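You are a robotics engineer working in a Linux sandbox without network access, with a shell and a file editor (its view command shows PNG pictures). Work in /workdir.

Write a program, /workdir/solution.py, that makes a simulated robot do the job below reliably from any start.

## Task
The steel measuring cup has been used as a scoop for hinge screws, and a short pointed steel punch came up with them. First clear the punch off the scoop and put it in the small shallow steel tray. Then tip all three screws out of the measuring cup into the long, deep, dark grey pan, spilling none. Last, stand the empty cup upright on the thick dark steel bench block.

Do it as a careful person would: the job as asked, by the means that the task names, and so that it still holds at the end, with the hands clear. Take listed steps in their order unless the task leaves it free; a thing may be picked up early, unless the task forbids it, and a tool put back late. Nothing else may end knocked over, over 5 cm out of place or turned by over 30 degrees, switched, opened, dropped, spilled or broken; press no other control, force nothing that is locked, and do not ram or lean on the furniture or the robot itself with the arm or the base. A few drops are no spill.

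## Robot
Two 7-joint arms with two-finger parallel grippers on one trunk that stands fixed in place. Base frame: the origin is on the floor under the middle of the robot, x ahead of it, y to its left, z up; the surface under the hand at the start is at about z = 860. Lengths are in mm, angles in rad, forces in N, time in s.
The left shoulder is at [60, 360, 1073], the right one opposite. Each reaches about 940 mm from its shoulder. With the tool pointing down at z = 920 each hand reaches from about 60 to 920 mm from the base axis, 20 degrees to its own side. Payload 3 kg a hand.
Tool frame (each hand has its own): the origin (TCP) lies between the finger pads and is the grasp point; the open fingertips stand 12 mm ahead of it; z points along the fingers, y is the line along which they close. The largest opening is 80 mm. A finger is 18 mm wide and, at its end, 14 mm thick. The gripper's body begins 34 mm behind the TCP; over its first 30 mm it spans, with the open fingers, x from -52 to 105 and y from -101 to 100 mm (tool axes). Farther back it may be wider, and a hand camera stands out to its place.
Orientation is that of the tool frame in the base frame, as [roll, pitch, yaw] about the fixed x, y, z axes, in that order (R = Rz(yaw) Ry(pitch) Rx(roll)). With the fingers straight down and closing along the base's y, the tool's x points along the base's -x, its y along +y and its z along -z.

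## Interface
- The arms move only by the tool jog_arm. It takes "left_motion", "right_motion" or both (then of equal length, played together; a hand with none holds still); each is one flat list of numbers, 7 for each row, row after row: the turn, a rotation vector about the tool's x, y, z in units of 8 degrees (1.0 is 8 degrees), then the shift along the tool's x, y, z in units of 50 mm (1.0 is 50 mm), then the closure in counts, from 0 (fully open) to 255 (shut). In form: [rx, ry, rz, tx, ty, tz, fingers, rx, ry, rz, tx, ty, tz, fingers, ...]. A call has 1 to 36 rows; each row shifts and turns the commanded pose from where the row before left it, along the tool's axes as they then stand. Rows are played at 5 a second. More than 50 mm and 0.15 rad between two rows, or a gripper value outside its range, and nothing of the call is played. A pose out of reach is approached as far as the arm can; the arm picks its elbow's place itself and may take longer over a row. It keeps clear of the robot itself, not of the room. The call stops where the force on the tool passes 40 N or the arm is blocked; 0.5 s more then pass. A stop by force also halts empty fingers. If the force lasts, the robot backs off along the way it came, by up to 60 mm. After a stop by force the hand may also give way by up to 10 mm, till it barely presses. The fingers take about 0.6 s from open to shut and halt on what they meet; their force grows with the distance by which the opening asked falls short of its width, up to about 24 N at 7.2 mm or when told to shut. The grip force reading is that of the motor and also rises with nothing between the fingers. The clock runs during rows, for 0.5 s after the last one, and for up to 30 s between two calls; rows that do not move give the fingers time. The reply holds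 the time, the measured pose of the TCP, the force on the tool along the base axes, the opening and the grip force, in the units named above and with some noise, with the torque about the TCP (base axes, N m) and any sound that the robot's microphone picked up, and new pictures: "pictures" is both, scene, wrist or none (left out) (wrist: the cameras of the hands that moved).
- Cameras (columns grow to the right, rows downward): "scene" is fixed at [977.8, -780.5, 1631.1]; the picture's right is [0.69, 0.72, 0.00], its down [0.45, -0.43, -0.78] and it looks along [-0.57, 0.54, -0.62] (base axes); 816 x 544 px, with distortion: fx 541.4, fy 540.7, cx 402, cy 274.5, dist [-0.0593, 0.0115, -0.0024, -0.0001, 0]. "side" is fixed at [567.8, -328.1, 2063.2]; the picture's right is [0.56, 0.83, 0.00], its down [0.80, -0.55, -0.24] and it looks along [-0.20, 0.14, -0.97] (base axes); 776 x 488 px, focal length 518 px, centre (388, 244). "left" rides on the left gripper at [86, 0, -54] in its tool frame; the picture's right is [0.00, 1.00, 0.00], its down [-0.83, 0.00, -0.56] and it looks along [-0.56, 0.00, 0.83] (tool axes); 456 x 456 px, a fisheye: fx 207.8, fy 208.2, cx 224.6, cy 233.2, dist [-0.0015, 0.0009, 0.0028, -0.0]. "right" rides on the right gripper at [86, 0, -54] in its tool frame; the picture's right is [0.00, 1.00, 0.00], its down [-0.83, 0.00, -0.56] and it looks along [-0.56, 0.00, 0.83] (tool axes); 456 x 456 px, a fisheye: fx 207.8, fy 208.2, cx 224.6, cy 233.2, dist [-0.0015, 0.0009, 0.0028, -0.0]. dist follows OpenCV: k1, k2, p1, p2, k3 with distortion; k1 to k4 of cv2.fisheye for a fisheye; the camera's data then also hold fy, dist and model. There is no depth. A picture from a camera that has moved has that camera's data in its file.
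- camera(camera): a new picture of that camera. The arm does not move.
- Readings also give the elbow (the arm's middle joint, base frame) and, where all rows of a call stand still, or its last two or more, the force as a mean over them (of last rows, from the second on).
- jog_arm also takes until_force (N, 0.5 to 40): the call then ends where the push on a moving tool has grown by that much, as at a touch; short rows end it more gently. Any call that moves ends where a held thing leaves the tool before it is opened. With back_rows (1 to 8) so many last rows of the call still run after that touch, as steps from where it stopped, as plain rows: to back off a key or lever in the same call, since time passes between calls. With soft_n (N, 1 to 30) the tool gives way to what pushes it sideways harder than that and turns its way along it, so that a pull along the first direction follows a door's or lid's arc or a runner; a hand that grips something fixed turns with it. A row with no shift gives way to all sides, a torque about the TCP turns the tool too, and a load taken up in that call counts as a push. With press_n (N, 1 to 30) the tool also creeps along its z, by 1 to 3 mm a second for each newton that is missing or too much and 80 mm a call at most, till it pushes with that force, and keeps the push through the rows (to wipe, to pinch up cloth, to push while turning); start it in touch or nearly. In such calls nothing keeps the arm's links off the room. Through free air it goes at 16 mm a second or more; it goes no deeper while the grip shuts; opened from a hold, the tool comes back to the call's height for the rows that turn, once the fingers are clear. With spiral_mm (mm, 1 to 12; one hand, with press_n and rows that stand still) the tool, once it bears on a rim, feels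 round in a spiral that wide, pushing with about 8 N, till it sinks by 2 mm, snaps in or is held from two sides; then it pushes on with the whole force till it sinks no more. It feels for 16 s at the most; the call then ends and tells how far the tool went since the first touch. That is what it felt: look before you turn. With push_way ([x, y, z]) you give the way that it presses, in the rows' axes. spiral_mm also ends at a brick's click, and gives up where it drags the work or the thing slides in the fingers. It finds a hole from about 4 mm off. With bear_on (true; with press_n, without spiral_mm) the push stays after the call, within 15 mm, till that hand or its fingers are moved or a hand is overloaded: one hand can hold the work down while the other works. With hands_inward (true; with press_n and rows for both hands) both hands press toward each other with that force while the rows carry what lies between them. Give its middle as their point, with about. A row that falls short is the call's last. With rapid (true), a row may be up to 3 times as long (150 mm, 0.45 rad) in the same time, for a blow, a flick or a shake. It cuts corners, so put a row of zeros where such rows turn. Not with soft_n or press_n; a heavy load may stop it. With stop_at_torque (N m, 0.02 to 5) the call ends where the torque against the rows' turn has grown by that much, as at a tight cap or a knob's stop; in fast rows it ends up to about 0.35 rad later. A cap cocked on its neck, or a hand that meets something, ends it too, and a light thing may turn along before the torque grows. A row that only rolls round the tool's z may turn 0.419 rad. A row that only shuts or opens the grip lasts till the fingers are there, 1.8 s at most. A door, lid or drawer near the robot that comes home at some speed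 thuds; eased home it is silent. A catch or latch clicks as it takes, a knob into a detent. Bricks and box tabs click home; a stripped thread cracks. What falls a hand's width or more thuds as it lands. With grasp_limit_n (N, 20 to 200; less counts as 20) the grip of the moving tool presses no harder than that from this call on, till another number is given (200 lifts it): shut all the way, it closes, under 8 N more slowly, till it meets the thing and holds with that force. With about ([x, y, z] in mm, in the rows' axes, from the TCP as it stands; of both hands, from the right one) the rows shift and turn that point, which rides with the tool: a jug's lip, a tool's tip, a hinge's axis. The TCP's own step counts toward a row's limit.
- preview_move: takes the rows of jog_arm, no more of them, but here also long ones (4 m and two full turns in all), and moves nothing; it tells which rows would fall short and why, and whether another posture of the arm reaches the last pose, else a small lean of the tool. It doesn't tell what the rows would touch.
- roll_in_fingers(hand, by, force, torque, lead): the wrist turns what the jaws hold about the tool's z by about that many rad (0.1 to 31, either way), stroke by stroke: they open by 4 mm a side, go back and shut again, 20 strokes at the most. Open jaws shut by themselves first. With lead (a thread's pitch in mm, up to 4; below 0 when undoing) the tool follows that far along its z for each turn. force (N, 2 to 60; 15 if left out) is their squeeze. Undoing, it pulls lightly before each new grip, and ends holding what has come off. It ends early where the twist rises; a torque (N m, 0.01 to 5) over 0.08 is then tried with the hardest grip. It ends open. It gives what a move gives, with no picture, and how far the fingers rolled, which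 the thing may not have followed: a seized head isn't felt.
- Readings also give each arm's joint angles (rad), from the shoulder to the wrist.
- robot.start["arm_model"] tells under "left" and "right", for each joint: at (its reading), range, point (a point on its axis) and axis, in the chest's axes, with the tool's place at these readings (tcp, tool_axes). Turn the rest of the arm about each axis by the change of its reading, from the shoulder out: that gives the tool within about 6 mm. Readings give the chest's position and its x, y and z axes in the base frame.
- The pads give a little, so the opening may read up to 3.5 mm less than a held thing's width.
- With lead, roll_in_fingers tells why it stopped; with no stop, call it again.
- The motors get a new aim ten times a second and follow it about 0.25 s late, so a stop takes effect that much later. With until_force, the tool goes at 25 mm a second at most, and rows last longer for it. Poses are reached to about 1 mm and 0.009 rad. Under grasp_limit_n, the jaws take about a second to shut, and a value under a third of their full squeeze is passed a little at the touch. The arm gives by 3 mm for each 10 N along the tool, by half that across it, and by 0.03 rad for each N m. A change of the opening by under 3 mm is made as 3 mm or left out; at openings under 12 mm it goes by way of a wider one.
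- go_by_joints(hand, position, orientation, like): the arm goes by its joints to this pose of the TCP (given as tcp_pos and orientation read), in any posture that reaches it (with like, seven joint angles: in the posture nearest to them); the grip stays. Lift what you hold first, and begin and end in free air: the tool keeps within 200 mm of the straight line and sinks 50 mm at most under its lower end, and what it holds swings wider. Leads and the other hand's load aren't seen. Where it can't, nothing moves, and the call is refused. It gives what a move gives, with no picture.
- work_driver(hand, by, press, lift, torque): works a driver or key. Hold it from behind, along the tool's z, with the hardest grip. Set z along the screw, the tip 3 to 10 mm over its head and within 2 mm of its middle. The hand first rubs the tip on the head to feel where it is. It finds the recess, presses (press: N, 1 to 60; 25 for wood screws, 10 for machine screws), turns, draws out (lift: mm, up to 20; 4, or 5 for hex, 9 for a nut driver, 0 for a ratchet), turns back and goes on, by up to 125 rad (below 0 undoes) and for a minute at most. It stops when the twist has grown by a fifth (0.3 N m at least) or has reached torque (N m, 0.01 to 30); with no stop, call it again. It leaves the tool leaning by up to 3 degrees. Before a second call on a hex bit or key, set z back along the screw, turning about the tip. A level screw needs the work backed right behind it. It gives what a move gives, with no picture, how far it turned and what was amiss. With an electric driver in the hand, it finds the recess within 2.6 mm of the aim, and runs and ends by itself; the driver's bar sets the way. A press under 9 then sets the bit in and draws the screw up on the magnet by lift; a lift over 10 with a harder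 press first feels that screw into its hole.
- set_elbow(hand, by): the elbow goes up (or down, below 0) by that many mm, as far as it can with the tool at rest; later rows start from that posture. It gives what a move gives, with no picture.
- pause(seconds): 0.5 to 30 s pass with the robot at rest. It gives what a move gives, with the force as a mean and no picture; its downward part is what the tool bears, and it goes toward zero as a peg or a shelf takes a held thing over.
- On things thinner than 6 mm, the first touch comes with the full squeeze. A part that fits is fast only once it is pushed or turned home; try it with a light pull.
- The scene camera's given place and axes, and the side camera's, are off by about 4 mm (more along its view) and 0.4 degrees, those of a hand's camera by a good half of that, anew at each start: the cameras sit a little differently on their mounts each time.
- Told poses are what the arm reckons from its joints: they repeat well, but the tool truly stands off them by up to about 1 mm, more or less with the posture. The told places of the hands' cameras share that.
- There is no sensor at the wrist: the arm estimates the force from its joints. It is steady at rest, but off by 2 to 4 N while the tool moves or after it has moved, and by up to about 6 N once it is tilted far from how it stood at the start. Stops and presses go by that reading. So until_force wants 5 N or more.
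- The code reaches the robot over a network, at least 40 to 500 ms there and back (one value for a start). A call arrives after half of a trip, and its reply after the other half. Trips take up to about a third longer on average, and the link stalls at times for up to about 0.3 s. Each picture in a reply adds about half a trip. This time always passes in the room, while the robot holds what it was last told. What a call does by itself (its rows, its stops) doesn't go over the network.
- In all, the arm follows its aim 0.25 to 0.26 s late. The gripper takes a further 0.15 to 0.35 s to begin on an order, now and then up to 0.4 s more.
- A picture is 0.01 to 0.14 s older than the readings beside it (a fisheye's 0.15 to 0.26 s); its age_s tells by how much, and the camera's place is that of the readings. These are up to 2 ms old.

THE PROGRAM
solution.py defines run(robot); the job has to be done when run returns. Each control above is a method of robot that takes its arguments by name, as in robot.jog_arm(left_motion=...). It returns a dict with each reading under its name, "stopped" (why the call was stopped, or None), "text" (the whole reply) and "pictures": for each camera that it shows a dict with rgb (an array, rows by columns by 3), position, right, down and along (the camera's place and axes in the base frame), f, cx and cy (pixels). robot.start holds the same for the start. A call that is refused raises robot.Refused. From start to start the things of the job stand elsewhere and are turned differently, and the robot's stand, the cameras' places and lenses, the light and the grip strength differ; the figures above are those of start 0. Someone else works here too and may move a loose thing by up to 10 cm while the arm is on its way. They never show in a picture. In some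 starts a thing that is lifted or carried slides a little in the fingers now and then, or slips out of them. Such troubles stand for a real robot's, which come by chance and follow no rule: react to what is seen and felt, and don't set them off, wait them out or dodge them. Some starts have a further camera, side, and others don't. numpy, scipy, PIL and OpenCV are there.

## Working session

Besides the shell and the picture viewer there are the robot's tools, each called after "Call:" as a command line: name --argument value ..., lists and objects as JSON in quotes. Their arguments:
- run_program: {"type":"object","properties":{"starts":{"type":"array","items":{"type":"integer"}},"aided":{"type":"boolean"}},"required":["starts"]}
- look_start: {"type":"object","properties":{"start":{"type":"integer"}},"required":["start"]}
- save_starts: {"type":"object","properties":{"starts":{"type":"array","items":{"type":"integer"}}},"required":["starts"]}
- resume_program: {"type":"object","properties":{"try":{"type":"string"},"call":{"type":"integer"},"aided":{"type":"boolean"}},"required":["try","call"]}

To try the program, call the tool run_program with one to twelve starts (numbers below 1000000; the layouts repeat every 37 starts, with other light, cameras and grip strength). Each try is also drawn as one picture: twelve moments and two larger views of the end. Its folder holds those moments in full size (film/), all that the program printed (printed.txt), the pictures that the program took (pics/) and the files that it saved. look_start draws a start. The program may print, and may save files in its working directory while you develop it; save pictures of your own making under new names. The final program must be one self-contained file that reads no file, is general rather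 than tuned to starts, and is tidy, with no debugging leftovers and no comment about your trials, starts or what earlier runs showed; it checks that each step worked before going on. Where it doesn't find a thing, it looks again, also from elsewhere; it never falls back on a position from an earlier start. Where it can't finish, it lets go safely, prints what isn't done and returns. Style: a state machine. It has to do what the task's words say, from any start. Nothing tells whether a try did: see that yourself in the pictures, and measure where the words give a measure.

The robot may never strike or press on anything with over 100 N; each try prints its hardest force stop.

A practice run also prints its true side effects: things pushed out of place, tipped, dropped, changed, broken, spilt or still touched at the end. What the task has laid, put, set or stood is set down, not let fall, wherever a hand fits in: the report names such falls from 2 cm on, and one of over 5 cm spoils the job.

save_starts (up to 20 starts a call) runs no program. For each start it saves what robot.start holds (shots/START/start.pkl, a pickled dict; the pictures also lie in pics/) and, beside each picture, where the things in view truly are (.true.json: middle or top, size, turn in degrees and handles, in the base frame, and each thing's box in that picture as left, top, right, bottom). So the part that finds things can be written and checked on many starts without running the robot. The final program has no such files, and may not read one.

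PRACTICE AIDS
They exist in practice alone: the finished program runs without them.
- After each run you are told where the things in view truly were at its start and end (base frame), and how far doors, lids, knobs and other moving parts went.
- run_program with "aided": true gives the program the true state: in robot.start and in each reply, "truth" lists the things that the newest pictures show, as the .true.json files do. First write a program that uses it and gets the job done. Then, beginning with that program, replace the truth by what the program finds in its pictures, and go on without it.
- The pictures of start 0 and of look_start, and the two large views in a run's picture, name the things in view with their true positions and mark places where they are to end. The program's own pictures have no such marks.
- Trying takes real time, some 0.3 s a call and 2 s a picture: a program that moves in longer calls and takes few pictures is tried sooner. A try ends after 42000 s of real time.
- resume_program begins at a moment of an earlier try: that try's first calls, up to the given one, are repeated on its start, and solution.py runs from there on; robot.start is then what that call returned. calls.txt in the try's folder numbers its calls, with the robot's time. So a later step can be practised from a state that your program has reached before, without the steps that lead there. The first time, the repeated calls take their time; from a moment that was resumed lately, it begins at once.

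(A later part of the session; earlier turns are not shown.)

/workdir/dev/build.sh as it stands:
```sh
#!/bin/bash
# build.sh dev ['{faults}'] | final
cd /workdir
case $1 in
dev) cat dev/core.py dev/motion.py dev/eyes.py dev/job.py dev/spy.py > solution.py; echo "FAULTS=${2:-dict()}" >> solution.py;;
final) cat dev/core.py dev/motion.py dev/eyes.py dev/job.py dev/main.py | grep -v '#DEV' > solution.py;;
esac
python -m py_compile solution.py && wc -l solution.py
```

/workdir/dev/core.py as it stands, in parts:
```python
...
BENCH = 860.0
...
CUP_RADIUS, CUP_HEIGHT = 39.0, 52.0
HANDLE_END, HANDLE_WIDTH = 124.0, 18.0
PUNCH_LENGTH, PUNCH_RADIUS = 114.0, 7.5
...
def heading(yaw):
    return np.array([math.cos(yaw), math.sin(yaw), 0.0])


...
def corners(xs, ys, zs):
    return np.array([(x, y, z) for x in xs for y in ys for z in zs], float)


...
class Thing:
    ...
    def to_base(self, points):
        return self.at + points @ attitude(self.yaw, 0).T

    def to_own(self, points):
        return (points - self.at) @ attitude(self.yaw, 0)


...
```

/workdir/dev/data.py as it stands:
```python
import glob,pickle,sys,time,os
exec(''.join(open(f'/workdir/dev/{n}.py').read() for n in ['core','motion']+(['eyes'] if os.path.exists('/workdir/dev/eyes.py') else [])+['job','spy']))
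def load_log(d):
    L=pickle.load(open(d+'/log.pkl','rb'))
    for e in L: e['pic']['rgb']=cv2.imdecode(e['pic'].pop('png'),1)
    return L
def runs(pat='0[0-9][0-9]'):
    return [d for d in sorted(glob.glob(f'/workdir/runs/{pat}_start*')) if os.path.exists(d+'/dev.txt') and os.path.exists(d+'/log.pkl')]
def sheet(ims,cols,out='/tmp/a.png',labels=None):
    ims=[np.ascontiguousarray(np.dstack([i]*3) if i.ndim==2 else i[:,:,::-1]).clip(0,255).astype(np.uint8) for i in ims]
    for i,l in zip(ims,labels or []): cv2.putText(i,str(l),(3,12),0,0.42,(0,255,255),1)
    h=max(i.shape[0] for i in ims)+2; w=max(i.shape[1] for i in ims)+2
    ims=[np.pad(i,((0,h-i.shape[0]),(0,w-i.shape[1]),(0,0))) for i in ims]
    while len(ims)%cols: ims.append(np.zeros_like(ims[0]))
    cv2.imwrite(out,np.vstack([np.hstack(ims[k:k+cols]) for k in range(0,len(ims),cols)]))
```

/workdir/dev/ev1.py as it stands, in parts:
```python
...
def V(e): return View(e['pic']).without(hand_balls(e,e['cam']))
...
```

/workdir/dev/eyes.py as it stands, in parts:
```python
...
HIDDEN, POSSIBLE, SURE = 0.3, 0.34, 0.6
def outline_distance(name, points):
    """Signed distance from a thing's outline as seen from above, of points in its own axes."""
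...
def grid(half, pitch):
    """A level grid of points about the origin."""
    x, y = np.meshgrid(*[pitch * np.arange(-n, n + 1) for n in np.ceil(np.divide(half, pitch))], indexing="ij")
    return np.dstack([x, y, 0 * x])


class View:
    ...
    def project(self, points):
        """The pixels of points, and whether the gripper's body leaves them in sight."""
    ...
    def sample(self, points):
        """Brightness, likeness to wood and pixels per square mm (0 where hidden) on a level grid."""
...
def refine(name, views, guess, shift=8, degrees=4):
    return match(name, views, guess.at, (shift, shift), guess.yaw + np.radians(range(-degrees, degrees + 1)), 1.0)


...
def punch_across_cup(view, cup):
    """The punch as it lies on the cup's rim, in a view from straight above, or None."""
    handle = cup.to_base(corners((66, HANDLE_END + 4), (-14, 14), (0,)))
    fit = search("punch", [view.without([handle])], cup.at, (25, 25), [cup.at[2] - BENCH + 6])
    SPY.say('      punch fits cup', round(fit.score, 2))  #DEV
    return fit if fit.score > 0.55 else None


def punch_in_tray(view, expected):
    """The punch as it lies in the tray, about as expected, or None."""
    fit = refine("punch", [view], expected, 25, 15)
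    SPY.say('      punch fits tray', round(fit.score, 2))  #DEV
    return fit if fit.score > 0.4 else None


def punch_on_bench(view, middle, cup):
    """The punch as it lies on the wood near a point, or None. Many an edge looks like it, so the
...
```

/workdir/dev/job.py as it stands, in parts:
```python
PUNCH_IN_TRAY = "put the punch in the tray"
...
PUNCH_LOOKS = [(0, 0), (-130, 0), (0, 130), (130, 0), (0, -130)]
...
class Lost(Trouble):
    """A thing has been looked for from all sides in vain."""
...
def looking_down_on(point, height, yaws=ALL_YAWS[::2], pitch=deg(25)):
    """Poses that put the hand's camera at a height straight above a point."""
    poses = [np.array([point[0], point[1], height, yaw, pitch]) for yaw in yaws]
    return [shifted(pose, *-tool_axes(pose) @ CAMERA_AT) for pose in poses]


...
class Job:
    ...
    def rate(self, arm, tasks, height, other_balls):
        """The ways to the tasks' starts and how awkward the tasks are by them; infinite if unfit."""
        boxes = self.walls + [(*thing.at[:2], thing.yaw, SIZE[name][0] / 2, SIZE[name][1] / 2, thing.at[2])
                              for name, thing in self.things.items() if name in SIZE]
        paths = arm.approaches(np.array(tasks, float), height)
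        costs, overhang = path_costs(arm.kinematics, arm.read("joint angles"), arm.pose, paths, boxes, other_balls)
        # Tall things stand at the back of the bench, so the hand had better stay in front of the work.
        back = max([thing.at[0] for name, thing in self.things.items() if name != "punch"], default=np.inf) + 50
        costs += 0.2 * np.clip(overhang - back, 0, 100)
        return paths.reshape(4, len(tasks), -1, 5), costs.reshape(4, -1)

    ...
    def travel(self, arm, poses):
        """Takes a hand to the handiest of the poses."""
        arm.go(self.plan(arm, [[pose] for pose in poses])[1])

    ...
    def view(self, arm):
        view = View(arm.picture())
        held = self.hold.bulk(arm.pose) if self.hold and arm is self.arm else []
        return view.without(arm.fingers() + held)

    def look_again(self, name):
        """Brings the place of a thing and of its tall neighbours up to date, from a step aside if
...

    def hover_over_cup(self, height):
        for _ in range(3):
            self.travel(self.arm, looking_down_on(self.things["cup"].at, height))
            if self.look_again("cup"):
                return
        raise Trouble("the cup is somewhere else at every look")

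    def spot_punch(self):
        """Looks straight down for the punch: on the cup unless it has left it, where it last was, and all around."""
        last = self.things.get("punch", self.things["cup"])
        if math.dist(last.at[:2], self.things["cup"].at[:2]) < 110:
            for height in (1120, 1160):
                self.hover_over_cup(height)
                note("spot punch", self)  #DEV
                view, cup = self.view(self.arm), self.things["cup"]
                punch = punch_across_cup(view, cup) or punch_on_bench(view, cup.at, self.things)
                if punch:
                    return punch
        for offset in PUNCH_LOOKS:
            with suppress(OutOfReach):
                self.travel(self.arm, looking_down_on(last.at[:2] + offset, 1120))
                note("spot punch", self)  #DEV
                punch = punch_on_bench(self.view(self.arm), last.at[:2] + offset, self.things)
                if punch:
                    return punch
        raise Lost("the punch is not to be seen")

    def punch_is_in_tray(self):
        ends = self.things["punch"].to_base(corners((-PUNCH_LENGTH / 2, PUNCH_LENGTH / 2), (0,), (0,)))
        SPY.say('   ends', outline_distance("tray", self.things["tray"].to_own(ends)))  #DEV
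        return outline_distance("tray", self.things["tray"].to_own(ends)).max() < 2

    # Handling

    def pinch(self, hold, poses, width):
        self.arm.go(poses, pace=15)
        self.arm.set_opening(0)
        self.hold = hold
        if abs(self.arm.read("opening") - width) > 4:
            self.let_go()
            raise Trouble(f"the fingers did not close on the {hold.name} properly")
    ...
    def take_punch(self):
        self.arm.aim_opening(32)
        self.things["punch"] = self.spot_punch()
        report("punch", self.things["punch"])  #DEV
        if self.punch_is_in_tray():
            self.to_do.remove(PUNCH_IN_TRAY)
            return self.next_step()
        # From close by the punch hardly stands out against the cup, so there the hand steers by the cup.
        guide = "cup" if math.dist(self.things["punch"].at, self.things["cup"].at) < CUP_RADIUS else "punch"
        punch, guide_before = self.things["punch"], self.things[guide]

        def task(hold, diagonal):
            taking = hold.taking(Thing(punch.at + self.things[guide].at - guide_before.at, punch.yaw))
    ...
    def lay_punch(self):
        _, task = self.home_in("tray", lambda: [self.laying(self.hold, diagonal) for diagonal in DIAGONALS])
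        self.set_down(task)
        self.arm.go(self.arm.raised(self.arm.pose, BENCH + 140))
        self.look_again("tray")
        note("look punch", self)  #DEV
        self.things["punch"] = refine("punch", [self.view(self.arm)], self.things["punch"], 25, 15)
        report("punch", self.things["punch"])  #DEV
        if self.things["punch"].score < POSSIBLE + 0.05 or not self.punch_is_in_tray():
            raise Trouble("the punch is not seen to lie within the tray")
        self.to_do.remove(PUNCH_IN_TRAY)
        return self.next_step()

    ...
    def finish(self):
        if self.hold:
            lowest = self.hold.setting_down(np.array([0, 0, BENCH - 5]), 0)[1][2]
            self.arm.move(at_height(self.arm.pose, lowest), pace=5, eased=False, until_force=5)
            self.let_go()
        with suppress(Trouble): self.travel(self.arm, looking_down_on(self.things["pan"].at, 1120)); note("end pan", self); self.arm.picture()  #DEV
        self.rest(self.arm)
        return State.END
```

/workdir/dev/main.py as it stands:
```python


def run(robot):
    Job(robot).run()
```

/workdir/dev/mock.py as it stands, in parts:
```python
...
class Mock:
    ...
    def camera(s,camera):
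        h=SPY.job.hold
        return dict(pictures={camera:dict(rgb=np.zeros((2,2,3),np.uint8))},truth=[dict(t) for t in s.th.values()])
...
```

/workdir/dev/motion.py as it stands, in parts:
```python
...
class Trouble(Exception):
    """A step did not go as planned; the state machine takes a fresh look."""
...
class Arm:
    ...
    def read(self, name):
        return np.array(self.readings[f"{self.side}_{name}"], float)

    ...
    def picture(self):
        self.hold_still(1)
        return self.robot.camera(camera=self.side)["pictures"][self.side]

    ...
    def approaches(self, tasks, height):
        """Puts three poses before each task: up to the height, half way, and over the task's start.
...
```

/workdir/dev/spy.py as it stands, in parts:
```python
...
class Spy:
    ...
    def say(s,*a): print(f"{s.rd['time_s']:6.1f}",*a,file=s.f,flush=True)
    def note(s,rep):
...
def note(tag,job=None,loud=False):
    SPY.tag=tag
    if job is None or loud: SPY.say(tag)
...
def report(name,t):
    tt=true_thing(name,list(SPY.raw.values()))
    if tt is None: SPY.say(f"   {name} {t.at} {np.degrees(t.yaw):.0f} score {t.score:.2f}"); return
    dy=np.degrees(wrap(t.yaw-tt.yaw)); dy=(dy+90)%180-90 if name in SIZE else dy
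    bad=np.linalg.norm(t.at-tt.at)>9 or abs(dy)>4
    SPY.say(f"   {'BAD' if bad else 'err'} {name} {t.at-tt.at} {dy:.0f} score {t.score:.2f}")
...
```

View /tmp/a.png

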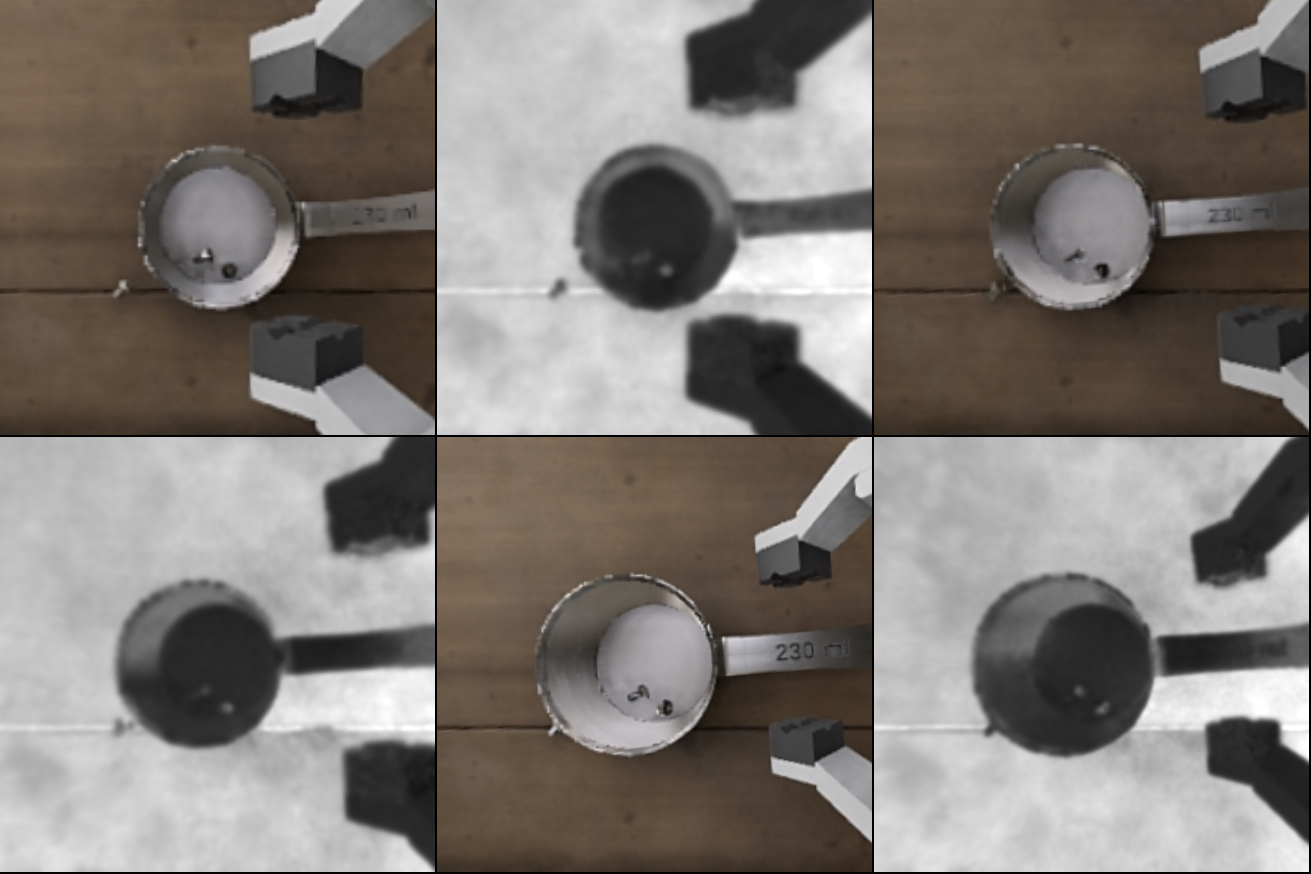

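```bash
cd /workdir; cat > /tmp/p10.py <<'E'
exec(open('/workdir/dev/ev1.py').read())
def strays(view,middle):
    points=np.array([*middle[:2],BENCH+3])+grid((150,150),1.0)
    b,wood,den=view.sample(points)
    wood=np.where(den>0,wood,np.nan)
    w=np.nan_to_num(wood,nan=1.0)
    core=cv2.GaussianBlur(w,(0,0),2.0)
    r=np.hypot(*(np.indices((31,31))-15)); ring=(r>=12)&(r<=14)
    around=ndimage.percentile_filter(core,12,footprint=ring)
    dip=(around-core)*(around>0.3)*(den>0.15)
    pk=(dip==ndimage.maximum_filter(dip,21))&(dip>0.12)
    return [(dip[i,j],points[i,j]) for i,j in zip(*np.nonzero(pk))]
res=[]
for d in runs('0[01][0-9]'):
    L=load_log(d); seen=0
    for e in L:
        pos=e['pic']['position']
        if e['hold'] or not e['things'] or 'cup' not in e['things'] or pos[2]>1170 or pos[2]<1100 or not e['tag'].startswith(('look cup','spot')): continue
        if seen>=3 and not d.endswith('012_start7'): break
        seen+=1; v=V(e)
        for s,p in strays(v,pos): res.append((s,d[-11:],p,v))
res.sort(key=lambda r:-r[0]); ims=[];lab=[]
for s,d,p,v in res[:40]:
    P=p+grid((35,35),0.5); im=cv2.remap(v.camera['rgb'],np.float32(v.project(P)[0]),None,1).astype(float); ims.append(255*(im/np.percentile(im,99)).clip(0,1)**.7); lab.append(f'{d[-7:]} {s:.2f}')
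print(len(res),[round(float(r[0]),2) for r in res[::5]])
sheet(ims,10,labels=lab)
E
time python /tmp/p10.py
```

```text
630 [1.65, 1.2, 0.93, 0.78, 0.64, 0.58, 0.52, 0.42, 0.38, 0.37, 0.34, 0.32, 0.31, 0.29, 0.29, 0.28, 0.27, 0.27, 0.27, 0.26, 0.25, 0.25, 0.25, 0.24, 0.24, 0.24, 0.24, 0.23, 0.23, 0.22, 0.22, 0.22, 0.22, 0.21, 0.21, 0.21, 0.21, 0.2, 0.2, 0.2, 0.2, 0.19, 0.19, 0.19, 0.19, 0.19, 0.19, 0.18, 0.18, 0.18, 0.18, 0.18, 0.17, 0.17, 0.17, 0.17, 0.17, 0.17, 0.17, 0.17, 0.17, 0.16, 0.16, 0.16, 0.16, 0.16, 0.16, 0.16, 0.15, 0.15, 0.15, 0.15, 0.15, 0.15, 0.15, 0.15, 0.15, 0.15, 0.15, 0.14, 0.14, 0.14, 0.14, 0.14, 0.14, 0.14, 0.14, 0.14, 0.14, 0.14, 0.14, 0.14, 0.14, 0.14, 0.14, 0.14, 0.14, 0.13, 0.13, 0.13, 0.13, 0.13, 0.13, 0.13, 0.13, 0.13, 0.13, 0.13, 0.13, 0.13, 0.13, 0.13, 0.13, 0.13, 0.13, 0.13, 0.13, 0.12, 0.12, 0.12, 0.12, 0.12, 0.12, 0.12, 0.12, 0.12]
real	0m22.745s
user	0m21.289s
sys	0m0.969s
```

View /tmp/a.png

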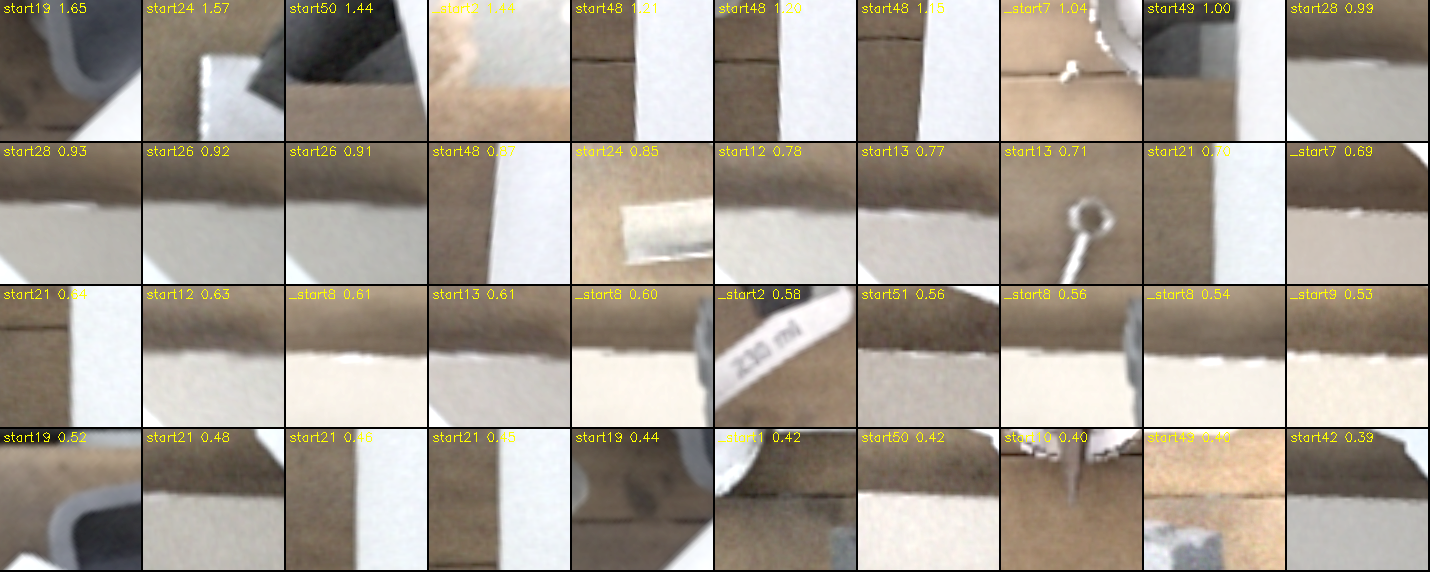

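```bash
cd /workdir; python - <<'E'
p='dev/job.py'; s=open(p).read()
old=s[s.index('    def spot_punch'):s.index('    def punch_is_in_tray')]
new='''    def spot_punch(self):
        """Looks straight down for the punch: on the cup unless it has left it, where it last was, and all around."""
        last = self.things.get("punch", self.things["cup"])
        if math.dist(last.at[:2], self.things["cup"].at[:2]) < 110:
            for height in (1120, 1160):
                self.hover_over("cup", height)
                note("spot punch", self)  #DEV
                if punch := punch_across_cup(self.view(self.arm), self.things["cup"]):
                    return punch
        over_tray = outline_distance("tray", self.things["tray"].to_own(last.at)) < 0
        for middle in last.at[:2] + PUNCH_LOOKS:
            with suppress(OutOfReach):
                self.travel(self.arm, looking_down_on(middle, 1120))
                note("spot punch", self)  #DEV
                view = self.view(self.arm)
                if punch := punch_on_bench(view, middle, self.things["cup"]) or over_tray and punch_in_tray(view, last):
                    return punch
        raise Lost("the punch is not to be seen")

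'''
s=s.replace(old,new)
s=s.replace('''    def hover_over_cup(self, height):
        for _ in range(3):
            self.travel(self.arm, looking_down_on(self.things["cup"].at, height))
            if self.look_again("cup"):
                return
        raise Trouble("the cup is somewhere else at every look")
''','''    def hover_over(self, name, height):
        for _ in range(3):
            self.travel(self.arm, looking_down_on(self.things[name].at, height))
            if self.look_again(name):
                return
        raise Trouble(f"the {name} is somewhere else at every look")
''')
s=s.replace('''        self.things["punch"] = refine("punch", [self.view(self.arm)], self.things["punch"], 25, 15)
        report("punch", self.things["punch"])  #DEV
        if self.things["punch"].score < POSSIBLE + 0.05 or not self.punch_is_in_tray():
''','''        punch = punch_in_tray(self.view(self.arm), self.things["punch"])
        punch and report("punch", punch)  #DEV
        if not punch or not self.lies_in_tray(punch):
''')
old=s[s.index('    def punch_is_in_tray'):s.index('    # Handling')]
new='''    def lies_in_tray(self, punch):
        ends = punch.to_base(corners((-PUNCH_LENGTH / 2, PUNCH_LENGTH / 2), (0,), (0,)))
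        SPY.say('   ends', outline_distance("tray", self.things["tray"].to_own(ends)))  #DEV
        return outline_distance("tray", self.things["tray"].to_own(ends)).max() < 2

'''
s=s.replace(old,new).replace("if self.punch_is_in_tray():",'if self.lies_in_tray(self.things["punch"]):')
s=s.replace('''        paths = arm.approaches(np.array(tasks, float), height)
''','''        if "cup" in self.things and self.to_do[:1] == [PUNCH_IN_TRAY]:
            cup = self.things["cup"]
            boxes += [(*cup.at[:2], cup.yaw, CUP_RADIUS, CUP_RADIUS, cup.at[2]),
                      (*cup.at[:2] + HANDLE_END / 2 * heading(cup.yaw)[:2], cup.yaw, HANDLE_END / 2, HANDLE_WIDTH / 2, cup.at[2])]
        paths = arm.approaches(np.array(tasks, float), height)
''')
s=s.replace('''        with suppress(Trouble): self.travel(self.arm, looking_down_on(self.things["pan"].at, 1120)); note("end pan", self); self.arm.picture()  #DEV
''','''        for h in (1120, 1055):  #DEV
            with suppress(Trouble): self.travel(self.arm, looking_down_on(self.things["pan"].at, h)); note("end pan", self); self.arm.picture()  #DEV
''')
open(p,'w').write(s)
E
dev/build.sh dev
```

```text
1068 solution.py
```

Call:
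run_program --starts '[29,30,31,32,33,34,35,36,53,61]' --aided true

```text
start 29: the program ran to its end; ended at 163 s after 101 calls; force stops 0; side effects: none; picture: runs/016_start29/film.png
truly, at the start (base frame, mm): centre punch middle [451.0, 249.0, 918.0], turned -91.0 degrees; screw tray middle [650.0, -24.0, 869.0], turned 8.0 degrees; measuring cup middle [450.0, 292.0, 886.0], turned 90.0 degrees; degreasing pan middle [348.0, 62.0, 895.0], turned 83.0 degrees; hinge screw middle [440.0, 262.0, 870.0], turned -90.0 degrees; hinge screw middle [462.0, 250.0, 870.0], turned -90.0 degrees; steel bench block middle [404.0, -439.0, 885.0], turned -54.0 degrees; locker box door panel middle [685.0, 276.0, 870.0], turned -92.0 degrees; locker box door stop middle [833.0, 208.0, 985.0], turned to 40.0 degrees (shut -45.0, open 60.0); spare locker key middle [610.0, 65.0, 862.0], turned -20.0 degrees; left fixing tab middle [922.0, 170.0, 1125.0], turned to 50.0 degrees (shut 0.0, open 60.0)
truly, at the end (base frame, mm): centre punch middle [655.0, -28.0, 869.0], turned -116.0 degrees; screw tray middle [650.0, -24.0, 869.0], turned 8.0 degrees; measuring cup middle [394.0, -395.0, 936.0], turned 106.0 degrees; degreasing pan middle [348.0, 62.0, 895.0], turned 83.0 degrees; hinge screw middle [356.0, 25.0, 868.0], turned -121.0 degrees; hinge screw middle [345.0, 161.0, 868.0], turned 127.0 degrees; hinge screw middle [399.0, 152.0, 870.0], turned -23.0 degrees; steel bench block middle [404.0, -439.0, 885.0], turned -54.0 degrees; vice jaw middle [300.0, -850.0, 930.0], slid to 0.0 (shut 0.0, open 80.0); vice screw bar middle [225.0, -850.0, 906.0], turned to 0.0 degrees (shut 0.0, open 200.0)
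truly, parts that move: locker box door stop turns from -45 (shut) to 60 (open) degrees: 40 at the start, 40 to 40 on the way, 40 at the end; left fixing tab turns from 0 (shut) to 60 (open) degrees: 50 at the start, 50 to 50 on the way, 50 at the end; locker box hinge turns from 0 (shut) to 95 (open) degrees: 0 at the start, 0 to 0 on the way, 0 at the end; right fixing tab turns from 0 (shut) to 60 (open) degrees: 50 at the start, 50 to 50 on the way, 50 at the end; vice jaw slides from 0 (shut) to 80 (open) mm: 0 at the start, 0 to 0 on the way, 0 at the end; vice screw bar turns from 0 (shut) to 200 (open) degrees: 0 at the start, 0 to 0 on the way, 0 at the end; bent end of the strip turns from 0 (shut) to 60 (open) degrees: 35 at the start, 35 to 35 on the way, 35 at the end
The job is done.

start 30: the program ran to its end; ended at 214 s after 119 calls; force stops 0; side effects: none; picture: runs/016_start30/film.png
truly, at the start (base frame, mm): centre punch middle [401.0, 249.0, 918.0], turned -91.0 degrees; screw tray middle [563.0, -42.0, 869.0], turned 153.0 degrees; measuring cup middle [400.0, 292.0, 886.0], turned 90.0 degrees; degreasing pan middle [349.0, -47.0, 895.0], turned -86.0 degrees; hinge screw middle [390.0, 262.0, 870.0], turned -90.0 degrees; steel bench block middle [432.0, -405.0, 885.0], turned -81.0 degrees; left fixing tab middle [872.0, 170.0, 1125.0], turned to 50.0 degrees (shut 0.0, open 60.0); locker box door stop middle [783.0, 208.0, 985.0], turned to 40.0 degrees (shut -45.0, open 60.0); locker box door panel middle [635.0, 276.0, 870.0], turned -92.0 degrees; screwdriver middle [607.0, -206.0, 872.0], turned -10.0 degrees; locker box hinge middle [784.0, -55.0, 985.0], turned to 0.0 degrees (shut 0.0, open 95.0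); right fixing tab middle [872.0, -60.0, 1125.0], turned to 50.0 degrees (shut 0.0, open 60.0); sanding block middle [620.0, 550.0, 875.0], turned -5.0 degrees; steel offcut middle [525.0, -397.0, 866.0], turned -85.0 degrees; spare locker key middle [560.0, 65.0, 862.0], turned -20.0 degrees; ball-peen hammer middle [674.0, -296.0, 873.0], turned -2.0 degrees
truly, at the end (base frame, mm): centre punch middle [567.0, -43.0, 869.0], turned -83.0 degrees; screw tray middle [563.0, -42.0, 869.0], turned 153.0 degrees; measuring cup middle [422.0, -364.0, 936.0], turned 105.0 degrees; degreasing pan middle [349.0, -47.0, 895.0], turned -86.0 degrees; hinge screw middle [345.0, 51.0, 868.0], turned -176.0 degrees; hinge screw middle [353.0, -33.0, 868.0], turned -153.0 degrees; hinge screw middle [391.0, -60.0, 870.0], turned -132.0 degrees; steel bench block middle [432.0, -405.0, 885.0], turned -81.0 degrees; vice jaw middle [250.0, -850.0, 930.0], slid to 0.0 (shut 0.0, open 80.0); vice screw bar middle [175.0, -850.0, 906.0], turned to 0.0 degrees (shut 0.0, open 200.0)
truly, parts that move: left fixing tab turns from 0 (shut) to 60 (open) degrees: 50 at the start, 50 to 50 on the way, 50 at the end; locker box door stop turns from -45 (shut) to 60 (open) degrees: 40 at the start, 40 to 40 on the way, 40 at the end; locker box hinge turns from 0 (shut) to 95 (open) degrees: 0 at the start, 0 to 0 on the way, 0 at the end; right fixing tab turns from 0 (shut) to 60 (open) degrees: 50 at the start, 50 to 50 on the way, 50 at the end; bent end of the strip turns from 0 (shut) to 60 (open) degrees: 35 at the start, 35 to 35 on the way, 35 at the end; vice jaw slides from 0 (shut) to 80 (open) mm: 0 at the start, 0 to 0 on the way, 0 at the end; vice screw bar turns from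 0 (shut) to 200 (open) degrees: 0 at the start, 0 to 0 on the way, 0 at the end; locker box door lock barrel turns from 0 (shut) to 360 (open) degrees: -0 at the start, -0 to -0 on the way, -0 at the end
TIP_CUP: the left hand has lost what it held
The job is done.

start 31: the program ran to its end; ended at 168 s after 104 calls; force stops 0; side effects: none; picture: runs/016_start31/film.png
truly, at the start (base frame, mm): centre punch middle [402.0, 299.0, 918.0], turned -91.0 degrees; screw tray middle [612.0, 15.0, 869.0], turned 39.0 degrees; measuring cup middle [400.0, 342.0, 886.0], turned 90.0 degrees; degreasing pan middle [397.0, 77.0, 895.0], turned -73.0 degrees; hinge screw middle [390.0, 312.0, 870.0], turned -90.0 degrees; steel bench block middle [394.0, -423.0, 885.0], turned 106.0 degrees; left fixing tab middle [873.0, 220.0, 1125.0], turned to 50.0 degrees (shut 0.0, open 60.0); locker box door stop middle [783.0, 258.0, 985.0], turned to 40.0 degrees (shut -45.0, open 60.0); locker box door panel middle [636.0, 326.0, 870.0], turned -92.0 degrees; screwdriver middle [607.0, -156.0, 872.0], turned -10.0 degrees; right fixing tab middle [872.0, -10.0, 1125.0], turned to 50.0 degrees (shut 0.0, open 60.0); locker box hinge middle [784.0, -5.0, 985.0], turned to 0.0 degrees (shut 0.0, open 95.0)
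truly, at the end (base frame, mm): centre punch middle [607.0, 14.0, 869.0], turned 95.0 degrees; screw tray middle [612.0, 15.0, 869.0], turned 39.0 degrees; measuring cup middle [369.0, -384.0, 936.0], turned 120.0 degrees; degreasing pan middle [397.0, 77.0, 895.0], turned -73.0 degrees; hinge screw middle [416.0, 118.0, 868.0], turned 141.0 degrees; hinge screw middle [423.0, 115.0, 870.0], turned -19.0 degrees; hinge screw middle [413.0, 56.0, 870.0], turned 58.0 degrees; steel bench block middle [394.0, -423.0, 885.0], turned 106.0 degrees; vice jaw middle [249.0, -800.0, 930.0], slid to 0.0 (shut 0.0, open 80.0); vice screw bar middle [175.0, -800.0, 906.0], turned to 0.0 degrees (shut 0.0, open 200.0)
truly, parts that move: left fixing tab turns from 0 (shut) to 60 (open) degrees: 50 at the start, 50 to 50 on the way, 50 at the end; locker box door stop turns from -45 (shut) to 60 (open) degrees: 40 at the start, 40 to 40 on the way, 40 at the end; right fixing tab turns from 0 (shut) to 60 (open) degrees: 50 at the start, 50 to 50 on the way, 50 at the end; locker box hinge turns from 0 (shut) to 95 (open) degrees: 0 at the start, 0 to 0 on the way, 0 at the end; bench grinder wheels turns from 0 (shut) to 180 (open) degrees: 0 at the start, 0 to 0 on the way, 0 at the end; bent end of the strip turns from 0 (shut) to 60 (open) degrees: 35 at the start, 35 to 35 on the way, 35 at the end; vice jaw slides from 0 (shut) to 80 (open) mm: 0 at the start, 0 to 0 on the way, 0 at the end; vice screw bar turns from 0 (shut) to 200 (open) degrees: 0 at the start, 0 to 0 on the way, 0 at the end
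The job is done.

start 32: the program ran to its end; ended at 187 s after 99 calls; force stops 0; side effects: none; picture: runs/016_start32/film.png
truly, at the start (base frame, mm): centre punch middle [401.0, 299.0, 918.0], turned -91.0 degrees; screw tray middle [564.0, 22.0, 869.0], turned 16.0 degrees; measuring cup middle [400.0, 342.0, 886.0], turned 90.0 degrees; degreasing pan middle [294.0, 10.0, 895.0], turned 87.0 degrees; hinge screw middle [390.0, 312.0, 870.0], turned -90.0 degrees; steel bench block middle [396.0, -296.0, 885.0], turned 80.0 degrees; screwdriver middle [607.0, -156.0, 872.0], turned -10.0 degrees; locker box hinge middle [784.0, -5.0, 985.0], turned to 0.0 degrees (shut 0.0, open 95.0); locker box door panel middle [635.0, 326.0, 870.0], turned -92.0 degrees; right fixing tab middle [872.0, -10.0, 1125.0], turned to 50.0 degrees (shut 0.0, open 60.0); locker box door stop middle [783.0, 258.0, 985.0], turned to 40.0 degrees (shut -45.0, open 60.0); left fixing tab middle [872.0, 220.0, 1125.0], turned to 50.0 degrees (shut 0.0, open 60.0); spare locker key middle [560.0, 115.0, 862.0], turned -20.0 degrees; sanding block middle [620.0, 600.0, 875.0], turned -5.0 degrees; steel offcut middle [525.0, -347.0, 866.0], turned -85.0 degrees
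truly, at the end (base frame, mm): centre punch middle [558.0, 24.0, 869.0], turned 72.0 degrees; screw tray middle [564.0, 22.0, 869.0], turned 16.0 degrees; measuring cup middle [357.0, -280.0, 936.0], turned 150.0 degrees; degreasing pan middle [294.0, 10.0, 895.0], turned 87.0 degrees; hinge screw middle [315.0, 70.0, 867.0], turned -140.0 degrees; hinge screw middle [317.0, 62.0, 867.0], turned -154.0 degrees; hinge screw middle [336.0, 105.0, 867.0], turned 60.0 degrees; steel bench block middle [396.0, -296.0, 885.0], turned 80.0 degrees; vice jaw middle [250.0, -800.0, 930.0], slid to 0.0 (shut 0.0, open 80.0); vice screw bar middle [175.0, -800.0, 906.0], turned to 0.0 degrees (shut 0.0, open 200.0)
truly, parts that move: locker box hinge turns from 0 (shut) to 95 (open) degrees: 0 at the start, 0 to 0 on the way, 0 at the end; right fixing tab turns from 0 (shut) to 60 (open) degrees: 50 at the start, 50 to 50 on the way, 50 at the end; locker box door stop turns from -45 (shut) to 60 (open) degrees: 40 at the start, 40 to 40 on the way, 40 at the end; left fixing tab turns from 0 (shut) to 60 (open) degrees: 50 at the start, 50 to 50 on the way, 50 at the end; bench grinder wheels turns from 0 (shut) to 180 (open) degrees: 0 at the start, 0 to 0 on the way, 0 at the end; bent end of the strip turns from 0 (shut) to 60 (open) degrees: 35 at the start, 35 to 35 on the way, 35 at the end; vice jaw slides from 0 (shut) to 80 (open) mm: 0 at the start, 0 to 0 on the way, 0 at the end; vice screw bar turns from 0 (shut) to 200 (open) degrees: 0 at the start, 0 to 0 on the way, 0 at the end
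The job is done.

start 33: the program ran to its end; ended at 162 s after 99 calls; force stops 0; side effects: none; picture: runs/016_start33/film.png
truly, at the start (base frame, mm): centre punch middle [401.0, 299.0, 918.0], turned -91.0 degrees; screw tray middle [615.0, -28.0, 869.0], turned -70.0 degrees; measuring cup middle [400.0, 342.0, 886.0], turned 90.0 degrees; degreasing pan middle [361.0, 44.0, 895.0], turned 42.0 degrees; hinge screw middle [390.0, 312.0, 870.0], turned -90.0 degrees; hinge screw middle [412.0, 300.0, 870.0], turned -90.0 degrees; steel bench block middle [380.0, -419.0, 885.0], turned -47.0 degrees; right fixing tab middle [872.0, -10.0, 1125.0], turned to 50.0 degrees (shut 0.0, open 60.0); screwdriver middle [607.0, -156.0, 872.0], turned -10.0 degrees; locker box hinge middle [784.0, -5.0, 985.0], turned to 0.0 degrees (shut 0.0, open 95.0); steel offcut middle [525.0, -347.0, 866.0], turned -85.0 degrees; locker box door stop middle [783.0, 258.0, 985.0], turned to 40.0 degrees (shut -45.0, open 60.0); locker box door panel middle [635.0, 326.0, 870.0], turned -92.0 degrees; spare locker key middle [560.0, 115.0, 862.0], turned -20.0 degrees; left fixing tab middle [872.0, 220.0, 1125.0], turned to 50.0 degrees (shut 0.0, open 60.0); ball-peen hammer middle [674.0, -246.0, 873.0], turned -2.0 degrees
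truly, at the end (base frame, mm): centre punch middle [616.0, -29.0, 869.0], turned 54.0 degrees; screw tray middle [615.0, -28.0, 869.0], turned -70.0 degrees; measuring cup middle [359.0, -383.0, 936.0], turned 120.0 degrees; degreasing pan middle [361.0, 44.0, 895.0], turned 42.0 degrees; hinge screw middle [441.0, 76.0, 870.0], turned 161.0 degrees; hinge screw middle [399.0, 130.0, 868.0], turned 150.0 degrees; hinge screw middle [372.0, 54.0, 870.0], turned -79.0 degrees; steel bench block middle [380.0, -419.0, 885.0], turned -47.0 degrees; vice jaw middle [250.0, -800.0, 930.0], slid to 0.0 (shut 0.0, open 80.0); vice screw bar middle [175.0, -800.0, 906.0], turned to 0.0 degrees (shut 0.0, open 200.0)
truly, parts that move: right fixing tab turns from 0 (shut) to 60 (open) degrees: 50 at the start, 50 to 50 on the way, 50 at the end; locker box hinge turns from 0 (shut) to 95 (open) degrees: 0 at the start, 0 to 0 on the way, 0 at the end; locker box door stop turns from -45 (shut) to 60 (open) degrees: 40 at the start, 40 to 40 on the way, 40 at the end; left fixing tab turns from 0 (shut) to 60 (open) degrees: 50 at the start, 50 to 50 on the way, 50 at the end; bench grinder wheels turns from 0 (shut) to 180 (open) degrees: 0 at the start, 0 to 0 on the way, 0 at the end; bent end of the strip turns from 0 (shut) to 60 (open) degrees: 35 at the start, 35 to 35 on the way, 35 at the end; vice jaw slides from 0 (shut) to 80 (open) mm: 0 at the start, 0 to 0 on the way, 0 at the end; vice screw bar turns from 0 (shut) to 200 (open) degrees: 0 at the start, 0 to 0 on the way, 0 at the end
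The job is done.

start 34: the program ran to its end; ended at 186 s after 102 calls; force stops 0; side effects: none; picture: runs/016_start34/film.png
truly, at the start (base frame, mm): centre punch middle [452.0, 199.0, 918.0], turned -91.0 degrees; screw tray middle [728.0, -142.0, 869.0], turned 156.0 degrees; measuring cup middle [450.0, 242.0, 886.0], turned 90.0 degrees; degreasing pan middle [405.0, -7.0, 895.0], turned -170.0 degrees; steel bench block middle [421.0, -524.0, 885.0], turned -65.0 degrees; left fixing tab middle [922.0, 120.0, 1125.0], turned to 50.0 degrees (shut 0.0, open 60.0); locker box door stop middle [833.0, 158.0, 985.0], turned to 40.0 degrees (shut -45.0, open 60.0); right fixing tab middle [922.0, -110.0, 1125.0], turned to 50.0 degrees (shut 0.0, open 60.0); screwdriver middle [657.0, -256.0, 872.0], turned -10.0 degrees; locker box door panel middle [685.0, 226.0, 870.0], turned -92.0 degrees; locker box hinge middle [834.0, -105.0, 985.0], turned to 0.0 degrees (shut 0.0, open 95.0)
truly, at the end (base frame, mm): centre punch middle [729.0, -143.0, 869.0], turned -149.0 degrees; screw tray middle [728.0, -142.0, 869.0], turned 156.0 degrees; measuring cup middle [394.0, -490.0, 936.0], turned 120.0 degrees; degreasing pan middle [405.0, -7.0, 895.0], turned -170.0 degrees; hinge screw middle [405.0, -9.0, 868.0], turned 102.0 degrees; hinge screw middle [405.0, 9.0, 868.0], turned -7.0 degrees; hinge screw middle [367.0, 10.0, 868.0], turned 109.0 degrees; steel bench block middle [421.0, -524.0, 885.0], turned -65.0 degrees; vice jaw middle [299.0, -900.0, 930.0], slid to 0.0 (shut 0.0, open 80.0); vice screw bar middle [225.0, -900.0, 906.0], turned to 0.0 degrees (shut 0.0, open 200.0)
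truly, parts that move: left fixing tab turns from 0 (shut) to 60 (open) degrees: 50 at the start, 50 to 50 on the way, 50 at the end; locker box door stop turns from -45 (shut) to 60 (open) degrees: 40 at the start, 40 to 40 on the way, 40 at the end; right fixing tab turns from 0 (shut) to 60 (open) degrees: 50 at the start, 50 to 50 on the way, 50 at the end; locker box hinge turns from 0 (shut) to 95 (open) degrees: 0 at the start, 0 to 0 on the way, 0 at the end; vice jaw slides from 0 (shut) to 80 (open) mm: 0 at the start, 0 to 0 on the way, 0 at the end; vice screw bar turns from 0 (shut) to 200 (open) degrees: 0 at the start, 0 to 0 on the way, 0 at the end; left bench drawer slides from 0 (shut) to 320 (open) mm: 0 at the start, 0 to 0 on the way, 0 at the end; middle bench drawer slides from 0 (shut) to 320 (open) mm: 0 at the start, 0 to 0 on the way, 0 at the end
The job is done.

start 35: the program ran to its end; ended at 186 s after 102 calls; force stops 0; side effects: none; picture: runs/016_start35/film.png
truly, at the start (base frame, mm): centre punch middle [352.0, 249.0, 918.0], turned -91.0 degrees; screw tray middle [607.0, -31.0, 869.0], turned -97.0 degrees; measuring cup middle [350.0, 292.0, 886.0], turned 90.0 degrees; degreasing pan middle [264.0, -100.0, 895.0], turned -94.0 degrees; hinge screw middle [340.0, 262.0, 870.0], turned -90.0 degrees; hinge screw middle [340.0, 238.0, 870.0], turned -90.0 degrees; steel bench block middle [304.0, -398.0, 885.0], turned 88.0 degrees; right fixing tab middle [822.0, -60.0, 1125.0], turned to 50.0 degrees (shut 0.0, open 60.0); locker box door stop middle [733.0, 208.0, 985.0], turned to 40.0 degrees (shut -45.0, open 60.0); left fixing tab middle [822.0, 170.0, 1125.0], turned to 50.0 degrees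 (shut 0.0, open 60.0); locker box hinge middle [734.0, -55.0, 985.0], turned to 0.0 degrees (shut 0.0, open 95.0); spare locker key middle [510.0, 65.0, 862.0], turned -20.0 degrees; locker box door panel middle [585.0, 276.0, 870.0], turned -92.0 degrees; screwdriver middle [557.0, -206.0, 872.0], turned -10.0 degrees; ball-peen hammer middle [624.0, -296.0, 873.0], turned -2.0 degrees; steel locker box middle [840.0, 52.0, 987.0], turned -90.0 degrees
truly, at the end (base frame, mm): centre punch middle [603.0, -39.0, 869.0], turned 140.0 degrees; screw tray middle [607.0, -31.0, 869.0], turned -97.0 degrees; measuring cup middle [333.0, -370.0, 936.0], turned 45.0 degrees; degreasing pan middle [264.0, -100.0, 895.0], turned -94.0 degrees; hinge screw middle [296.0, -2.0, 868.0], turned -142.0 degrees; hinge screw middle [278.0, -2.0, 868.0], turned 176.0 degrees; hinge screw middle [284.0, -35.0, 870.0], turned 168.0 degrees; steel bench block middle [304.0, -398.0, 885.0], turned 88.0 degrees; vice jaw middle [199.0, -850.0, 930.0], slid to 0.0 (shut 0.0, open 80.0); vice screw bar middle [125.0, -850.0, 906.0], turned to 0.0 degrees (shut 0.0, open 200.0); locker box door panel middle [585.0, 276.0, 870.0], turned -92.0 degrees
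truly, parts that move: right fixing tab turns from 0 (shut) to 60 (open) degrees: 50 at the start, 50 to 50 on the way, 50 at the end; locker box door stop turns from -45 (shut) to 60 (open) degrees: 40 at the start, 40 to 40 on the way, 40 at the end; left fixing tab turns from 0 (shut) to 60 (open) degrees: 50 at the start, 50 to 50 on the way, 50 at the end; locker box hinge turns from 0 (shut) to 95 (open) degrees: 0 at the start, 0 to 0 on the way, 0 at the end; bent end of the strip turns from 0 (shut) to 60 (open) degrees: 35 at the start, 35 to 35 on the way, 35 at the end; bench grinder wheels turns from 0 (shut) to 180 (open) degrees: 0 at the start, 0 to 0 on the way, 0 at the end; vice jaw slides from 0 (shut) to 80 (open) mm: 0 at the start, 0 to 0 on the way, 0 at the end; vice screw bar turns from 0 (shut) to 200 (open) degrees: 0 at the start, 0 to 0 on the way, 0 at the end
The job is done.

start 36: the program ran to its end; ended at 162 s after 102 calls; force stops 0; side effects: none; picture: runs/016_start36/film.png
truly, at the start (base frame, mm): centre punch middle [401.0, 249.0, 918.0], turned -91.0 degrees; screw tray middle [646.0, -105.0, 869.0], turned 10.0 degrees; measuring cup middle [400.0, 292.0, 886.0], turned 90.0 degrees; degreasing pan middle [342.0, -1.0, 895.0], turned -17.0 degrees; steel bench block middle [393.0, -527.0, 885.0], turned -166.0 degrees; screwdriver middle [607.0, -206.0, 872.0], turned -10.0 degrees; spare locker key middle [560.0, 65.0, 862.0], turned -20.0 degrees; locker box door stop middle [783.0, 208.0, 985.0], turned to 40.0 degrees (shut -45.0, open 60.0); left fixing tab middle [872.0, 170.0, 1125.0], turned to 50.0 degrees (shut 0.0, open 60.0)
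truly, at the end (base frame, mm): centre punch middle [650.0, -104.0, 869.0], turned -114.0 degrees; screw tray middle [646.0, -105.0, 869.0], turned 10.0 degrees; measuring cup middle [373.0, -490.0, 936.0], turned 120.0 degrees; degreasing pan middle [342.0, -1.0, 895.0], turned -17.0 degrees; hinge screw middle [444.0, 11.0, 870.0], turned -14.0 degrees; hinge screw middle [447.0, -7.0, 867.0], turned 154.0 degrees; hinge screw middle [446.0, 4.0, 867.0], turned -64.0 degrees; steel bench block middle [393.0, -527.0, 885.0], turned -167.0 degrees; vice jaw middle [250.0, -850.0, 930.0], slid to 0.0 (shut 0.0, open 80.0); vice screw bar middle [175.0, -850.0, 906.0], turned to 0.0 degrees (shut 0.0, open 200.0)
truly, parts that move: locker box door stop turns from -45 (shut) to 60 (open) degrees: 40 at the start, 40 to 40 on the way, 40 at the end; left fixing tab turns from 0 (shut) to 60 (open) degrees: 50 at the start, 50 to 50 on the way, 50 at the end; right fixing tab turns from 0 (shut) to 60 (open) degrees: 50 at the start, 50 to 50 on the way, 50 at the end; locker box hinge turns from 0 (shut) to 95 (open) degrees: 0 at the start, 0 to 0 on the way, 0 at the end; bent end of the strip turns from 0 (shut) to 60 (open) degrees: 35 at the start, 35 to 35 on the way, 35 at the end; bench grinder wheels turns from 0 (shut) to 180 (open) degrees: 0 at the start, 0 to 0 on the way, 0 at the end; vice jaw slides from 0 (shut) to 80 (open) mm: 0 at the start, 0 to 0 on the way, 0 at the end; vice screw bar turns from 0 (shut) to 200 (open) degrees: 0 at the start, 0 to 0 on the way, 0 at the end
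The job is done.

start 53: the program ran to its end; ended at 211 s after 125 calls; force stops 0; side effects: none; picture: runs/016_start53/film.png
truly, at the start (base frame, mm): centre punch middle [452.0, 199.0, 918.0], turned -91.0 degrees; screw tray middle [672.0, -89.0, 869.0], turned -8.0 degrees; measuring cup middle [450.0, 242.0, 886.0], turned 90.0 degrees; degreasing pan middle [370.0, 1.0, 895.0], turned -107.0 degrees; hinge screw middle [440.0, 212.0, 870.0], turned -90.0 degrees; hinge screw middle [440.0, 188.0, 870.0], turned -90.0 degrees; hinge screw middle [462.0, 200.0, 870.0], turned -90.0 degrees; steel bench block middle [441.0, -578.0, 885.0], turned 157.0 degrees; right fixing tab middle [922.0, -110.0, 1125.0], turned to 50.0 degrees (shut 0.0, open 60.0); screwdriver middle [657.0, -256.0, 872.0], turned -10.0 degrees; locker box hinge middle [834.0, -105.0, 985.0], turned to 0.0 degrees (shut 0.0, open 95.0); steel offcut middle [575.0, -447.0, 866.0], turned -85.0 degrees; ball-peen hammer middle [724.0, -346.0, 873.0], turned -2.0 degrees; spare locker key middle [610.0, 15.0, 862.0], turned -20.0 degrees
truly, at the end (base frame, mm): centre punch middle [676.0, -89.0, 869.0], turned -64.0 degrees; screw tray middle [672.0, -89.0, 869.0], turned -8.0 degrees; measuring cup middle [460.0, -544.0, 936.0], turned 59.0 degrees; degreasing pan middle [370.0, 1.0, 895.0], turned -107.0 degrees; steel bench block middle [441.0, -578.0, 885.0], turned 157.0 degrees; vice jaw middle [299.0, -900.0, 930.0], slid to 0.0 (shut 0.0, open 80.0); vice screw bar middle [225.0, -900.0, 906.0], turned to 0.0 degrees (shut 0.0, open 200.0)
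truly, parts that move: right fixing tab turns from 0 (shut) to 60 (open) degrees: 50 at the start, 50 to 50 on the way, 50 at the end; locker box hinge turns from 0 (shut) to 95 (open) degrees: 0 at the start, 0 to 0 on the way, 0 at the end; left fixing tab turns from 0 (shut) to 60 (open) degrees: 50 at the start, 50 to 50 on the way, 50 at the end; locker box door stop turns from -45 (shut) to 60 (open) degrees: 40 at the start, 40 to 40 on the way, 40 at the end; vice jaw slides from 0 (shut) to 80 (open) mm: 0 at the start, 0 to 0 on the way, 0 at the end; vice screw bar turns from 0 (shut) to 200 (open) degrees: 0 at the start, 0 to 0 on the way, 0 at the end; locker box door lock barrel turns from 0 (shut) to 360 (open) degrees: -0 at the start, -0 to -0 on the way, -0 at the end; bent end of the strip turns from 0 (shut) to 60 (open) degrees: 35 at the start, 35 to 35 on the way, 35 at the end
STAND_CUP: the left arm has no way there
The job is done.

start 61: the program ran to its end; ended at 231 s after 128 calls; force stops 0; side effects: none; picture: runs/016_start61/film.png
truly, at the start (base frame, mm): centre punch middle [451.0, 99.0, 918.0], turned -91.0 degrees; screw tray middle [717.0, -127.0, 869.0], turned -116.0 degrees; measuring cup middle [450.0, 142.0, 886.0], turned 90.0 degrees; degreasing pan middle [395.0, -174.0, 895.0], turned 4.0 degrees; steel bench block middle [416.0, -638.0, 885.0], turned 49.0 degrees; locker box door stop middle [833.0, 58.0, 985.0], turned to 40.0 degrees (shut -45.0, open 60.0); left fixing tab middle [922.0, 20.0, 1125.0], turned to 50.0 degrees (shut 0.0, open 60.0); locker box door panel middle [685.0, 126.0, 870.0], turned -92.0 degrees; spare locker key middle [610.0, -85.0, 862.0], turned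 -20.0 degrees; screwdriver middle [657.0, -356.0, 872.0], turned -10.0 degrees; steel offcut middle [575.0, -547.0, 866.0], turned -85.0 degrees
truly, at the end (base frame, mm): centre punch middle [718.0, -124.0, 869.0], turned -60.0 degrees; screw tray middle [717.0, -127.0, 869.0], turned -116.0 degrees; measuring cup middle [417.0, -597.0, 936.0], turned 90.0 degrees; degreasing pan middle [395.0, -174.0, 895.0], turned 4.0 degrees; hinge screw middle [466.0, -178.0, 868.0], turned 168.0 degrees; hinge screw middle [402.0, -209.0, 868.0], turned 144.0 degrees; hinge screw middle [436.0, -186.0, 870.0], turned -8.0 degrees; steel bench block middle [416.0, -638.0, 885.0], turned 49.0 degrees
truly, parts that move: locker box door stop turns from -45 (shut) to 60 (open) degrees: 40 at the start, 40 to 40 on the way, 40 at the end; left fixing tab turns from 0 (shut) to 60 (open) degrees: 50 at the start, 50 to 50 on the way, 50 at the end; locker box hinge turns from 0 (shut) to 95 (open) degrees: 0 at the start, 0 to 0 on the way, 0 at the end; right fixing tab turns from 0 (shut) to 60 (open) degrees: 50 at the start, 50 to 50 on the way, 50 at the end; left bench drawer slides from 0 (shut) to 320 (open) mm: 0 at the start, 0 to 0 on the way, 0 at the end; locker box door lock barrel turns from 0 (shut) to 360 (open) degrees: -0 at the start, -0 to -0 on the way, -0 at the end; right bench drawer slides from 0 (shut) to 320 (open) mm: 0 at the start, 0 to 0 on the way, 0 at the end; bent end of the strip turns from 0 (shut) to 60 (open) degrees: 35 at the start, 35 to 35 on the way, 35 at the end
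TIP_CUP: the left arm has no way there
The job is done.
```

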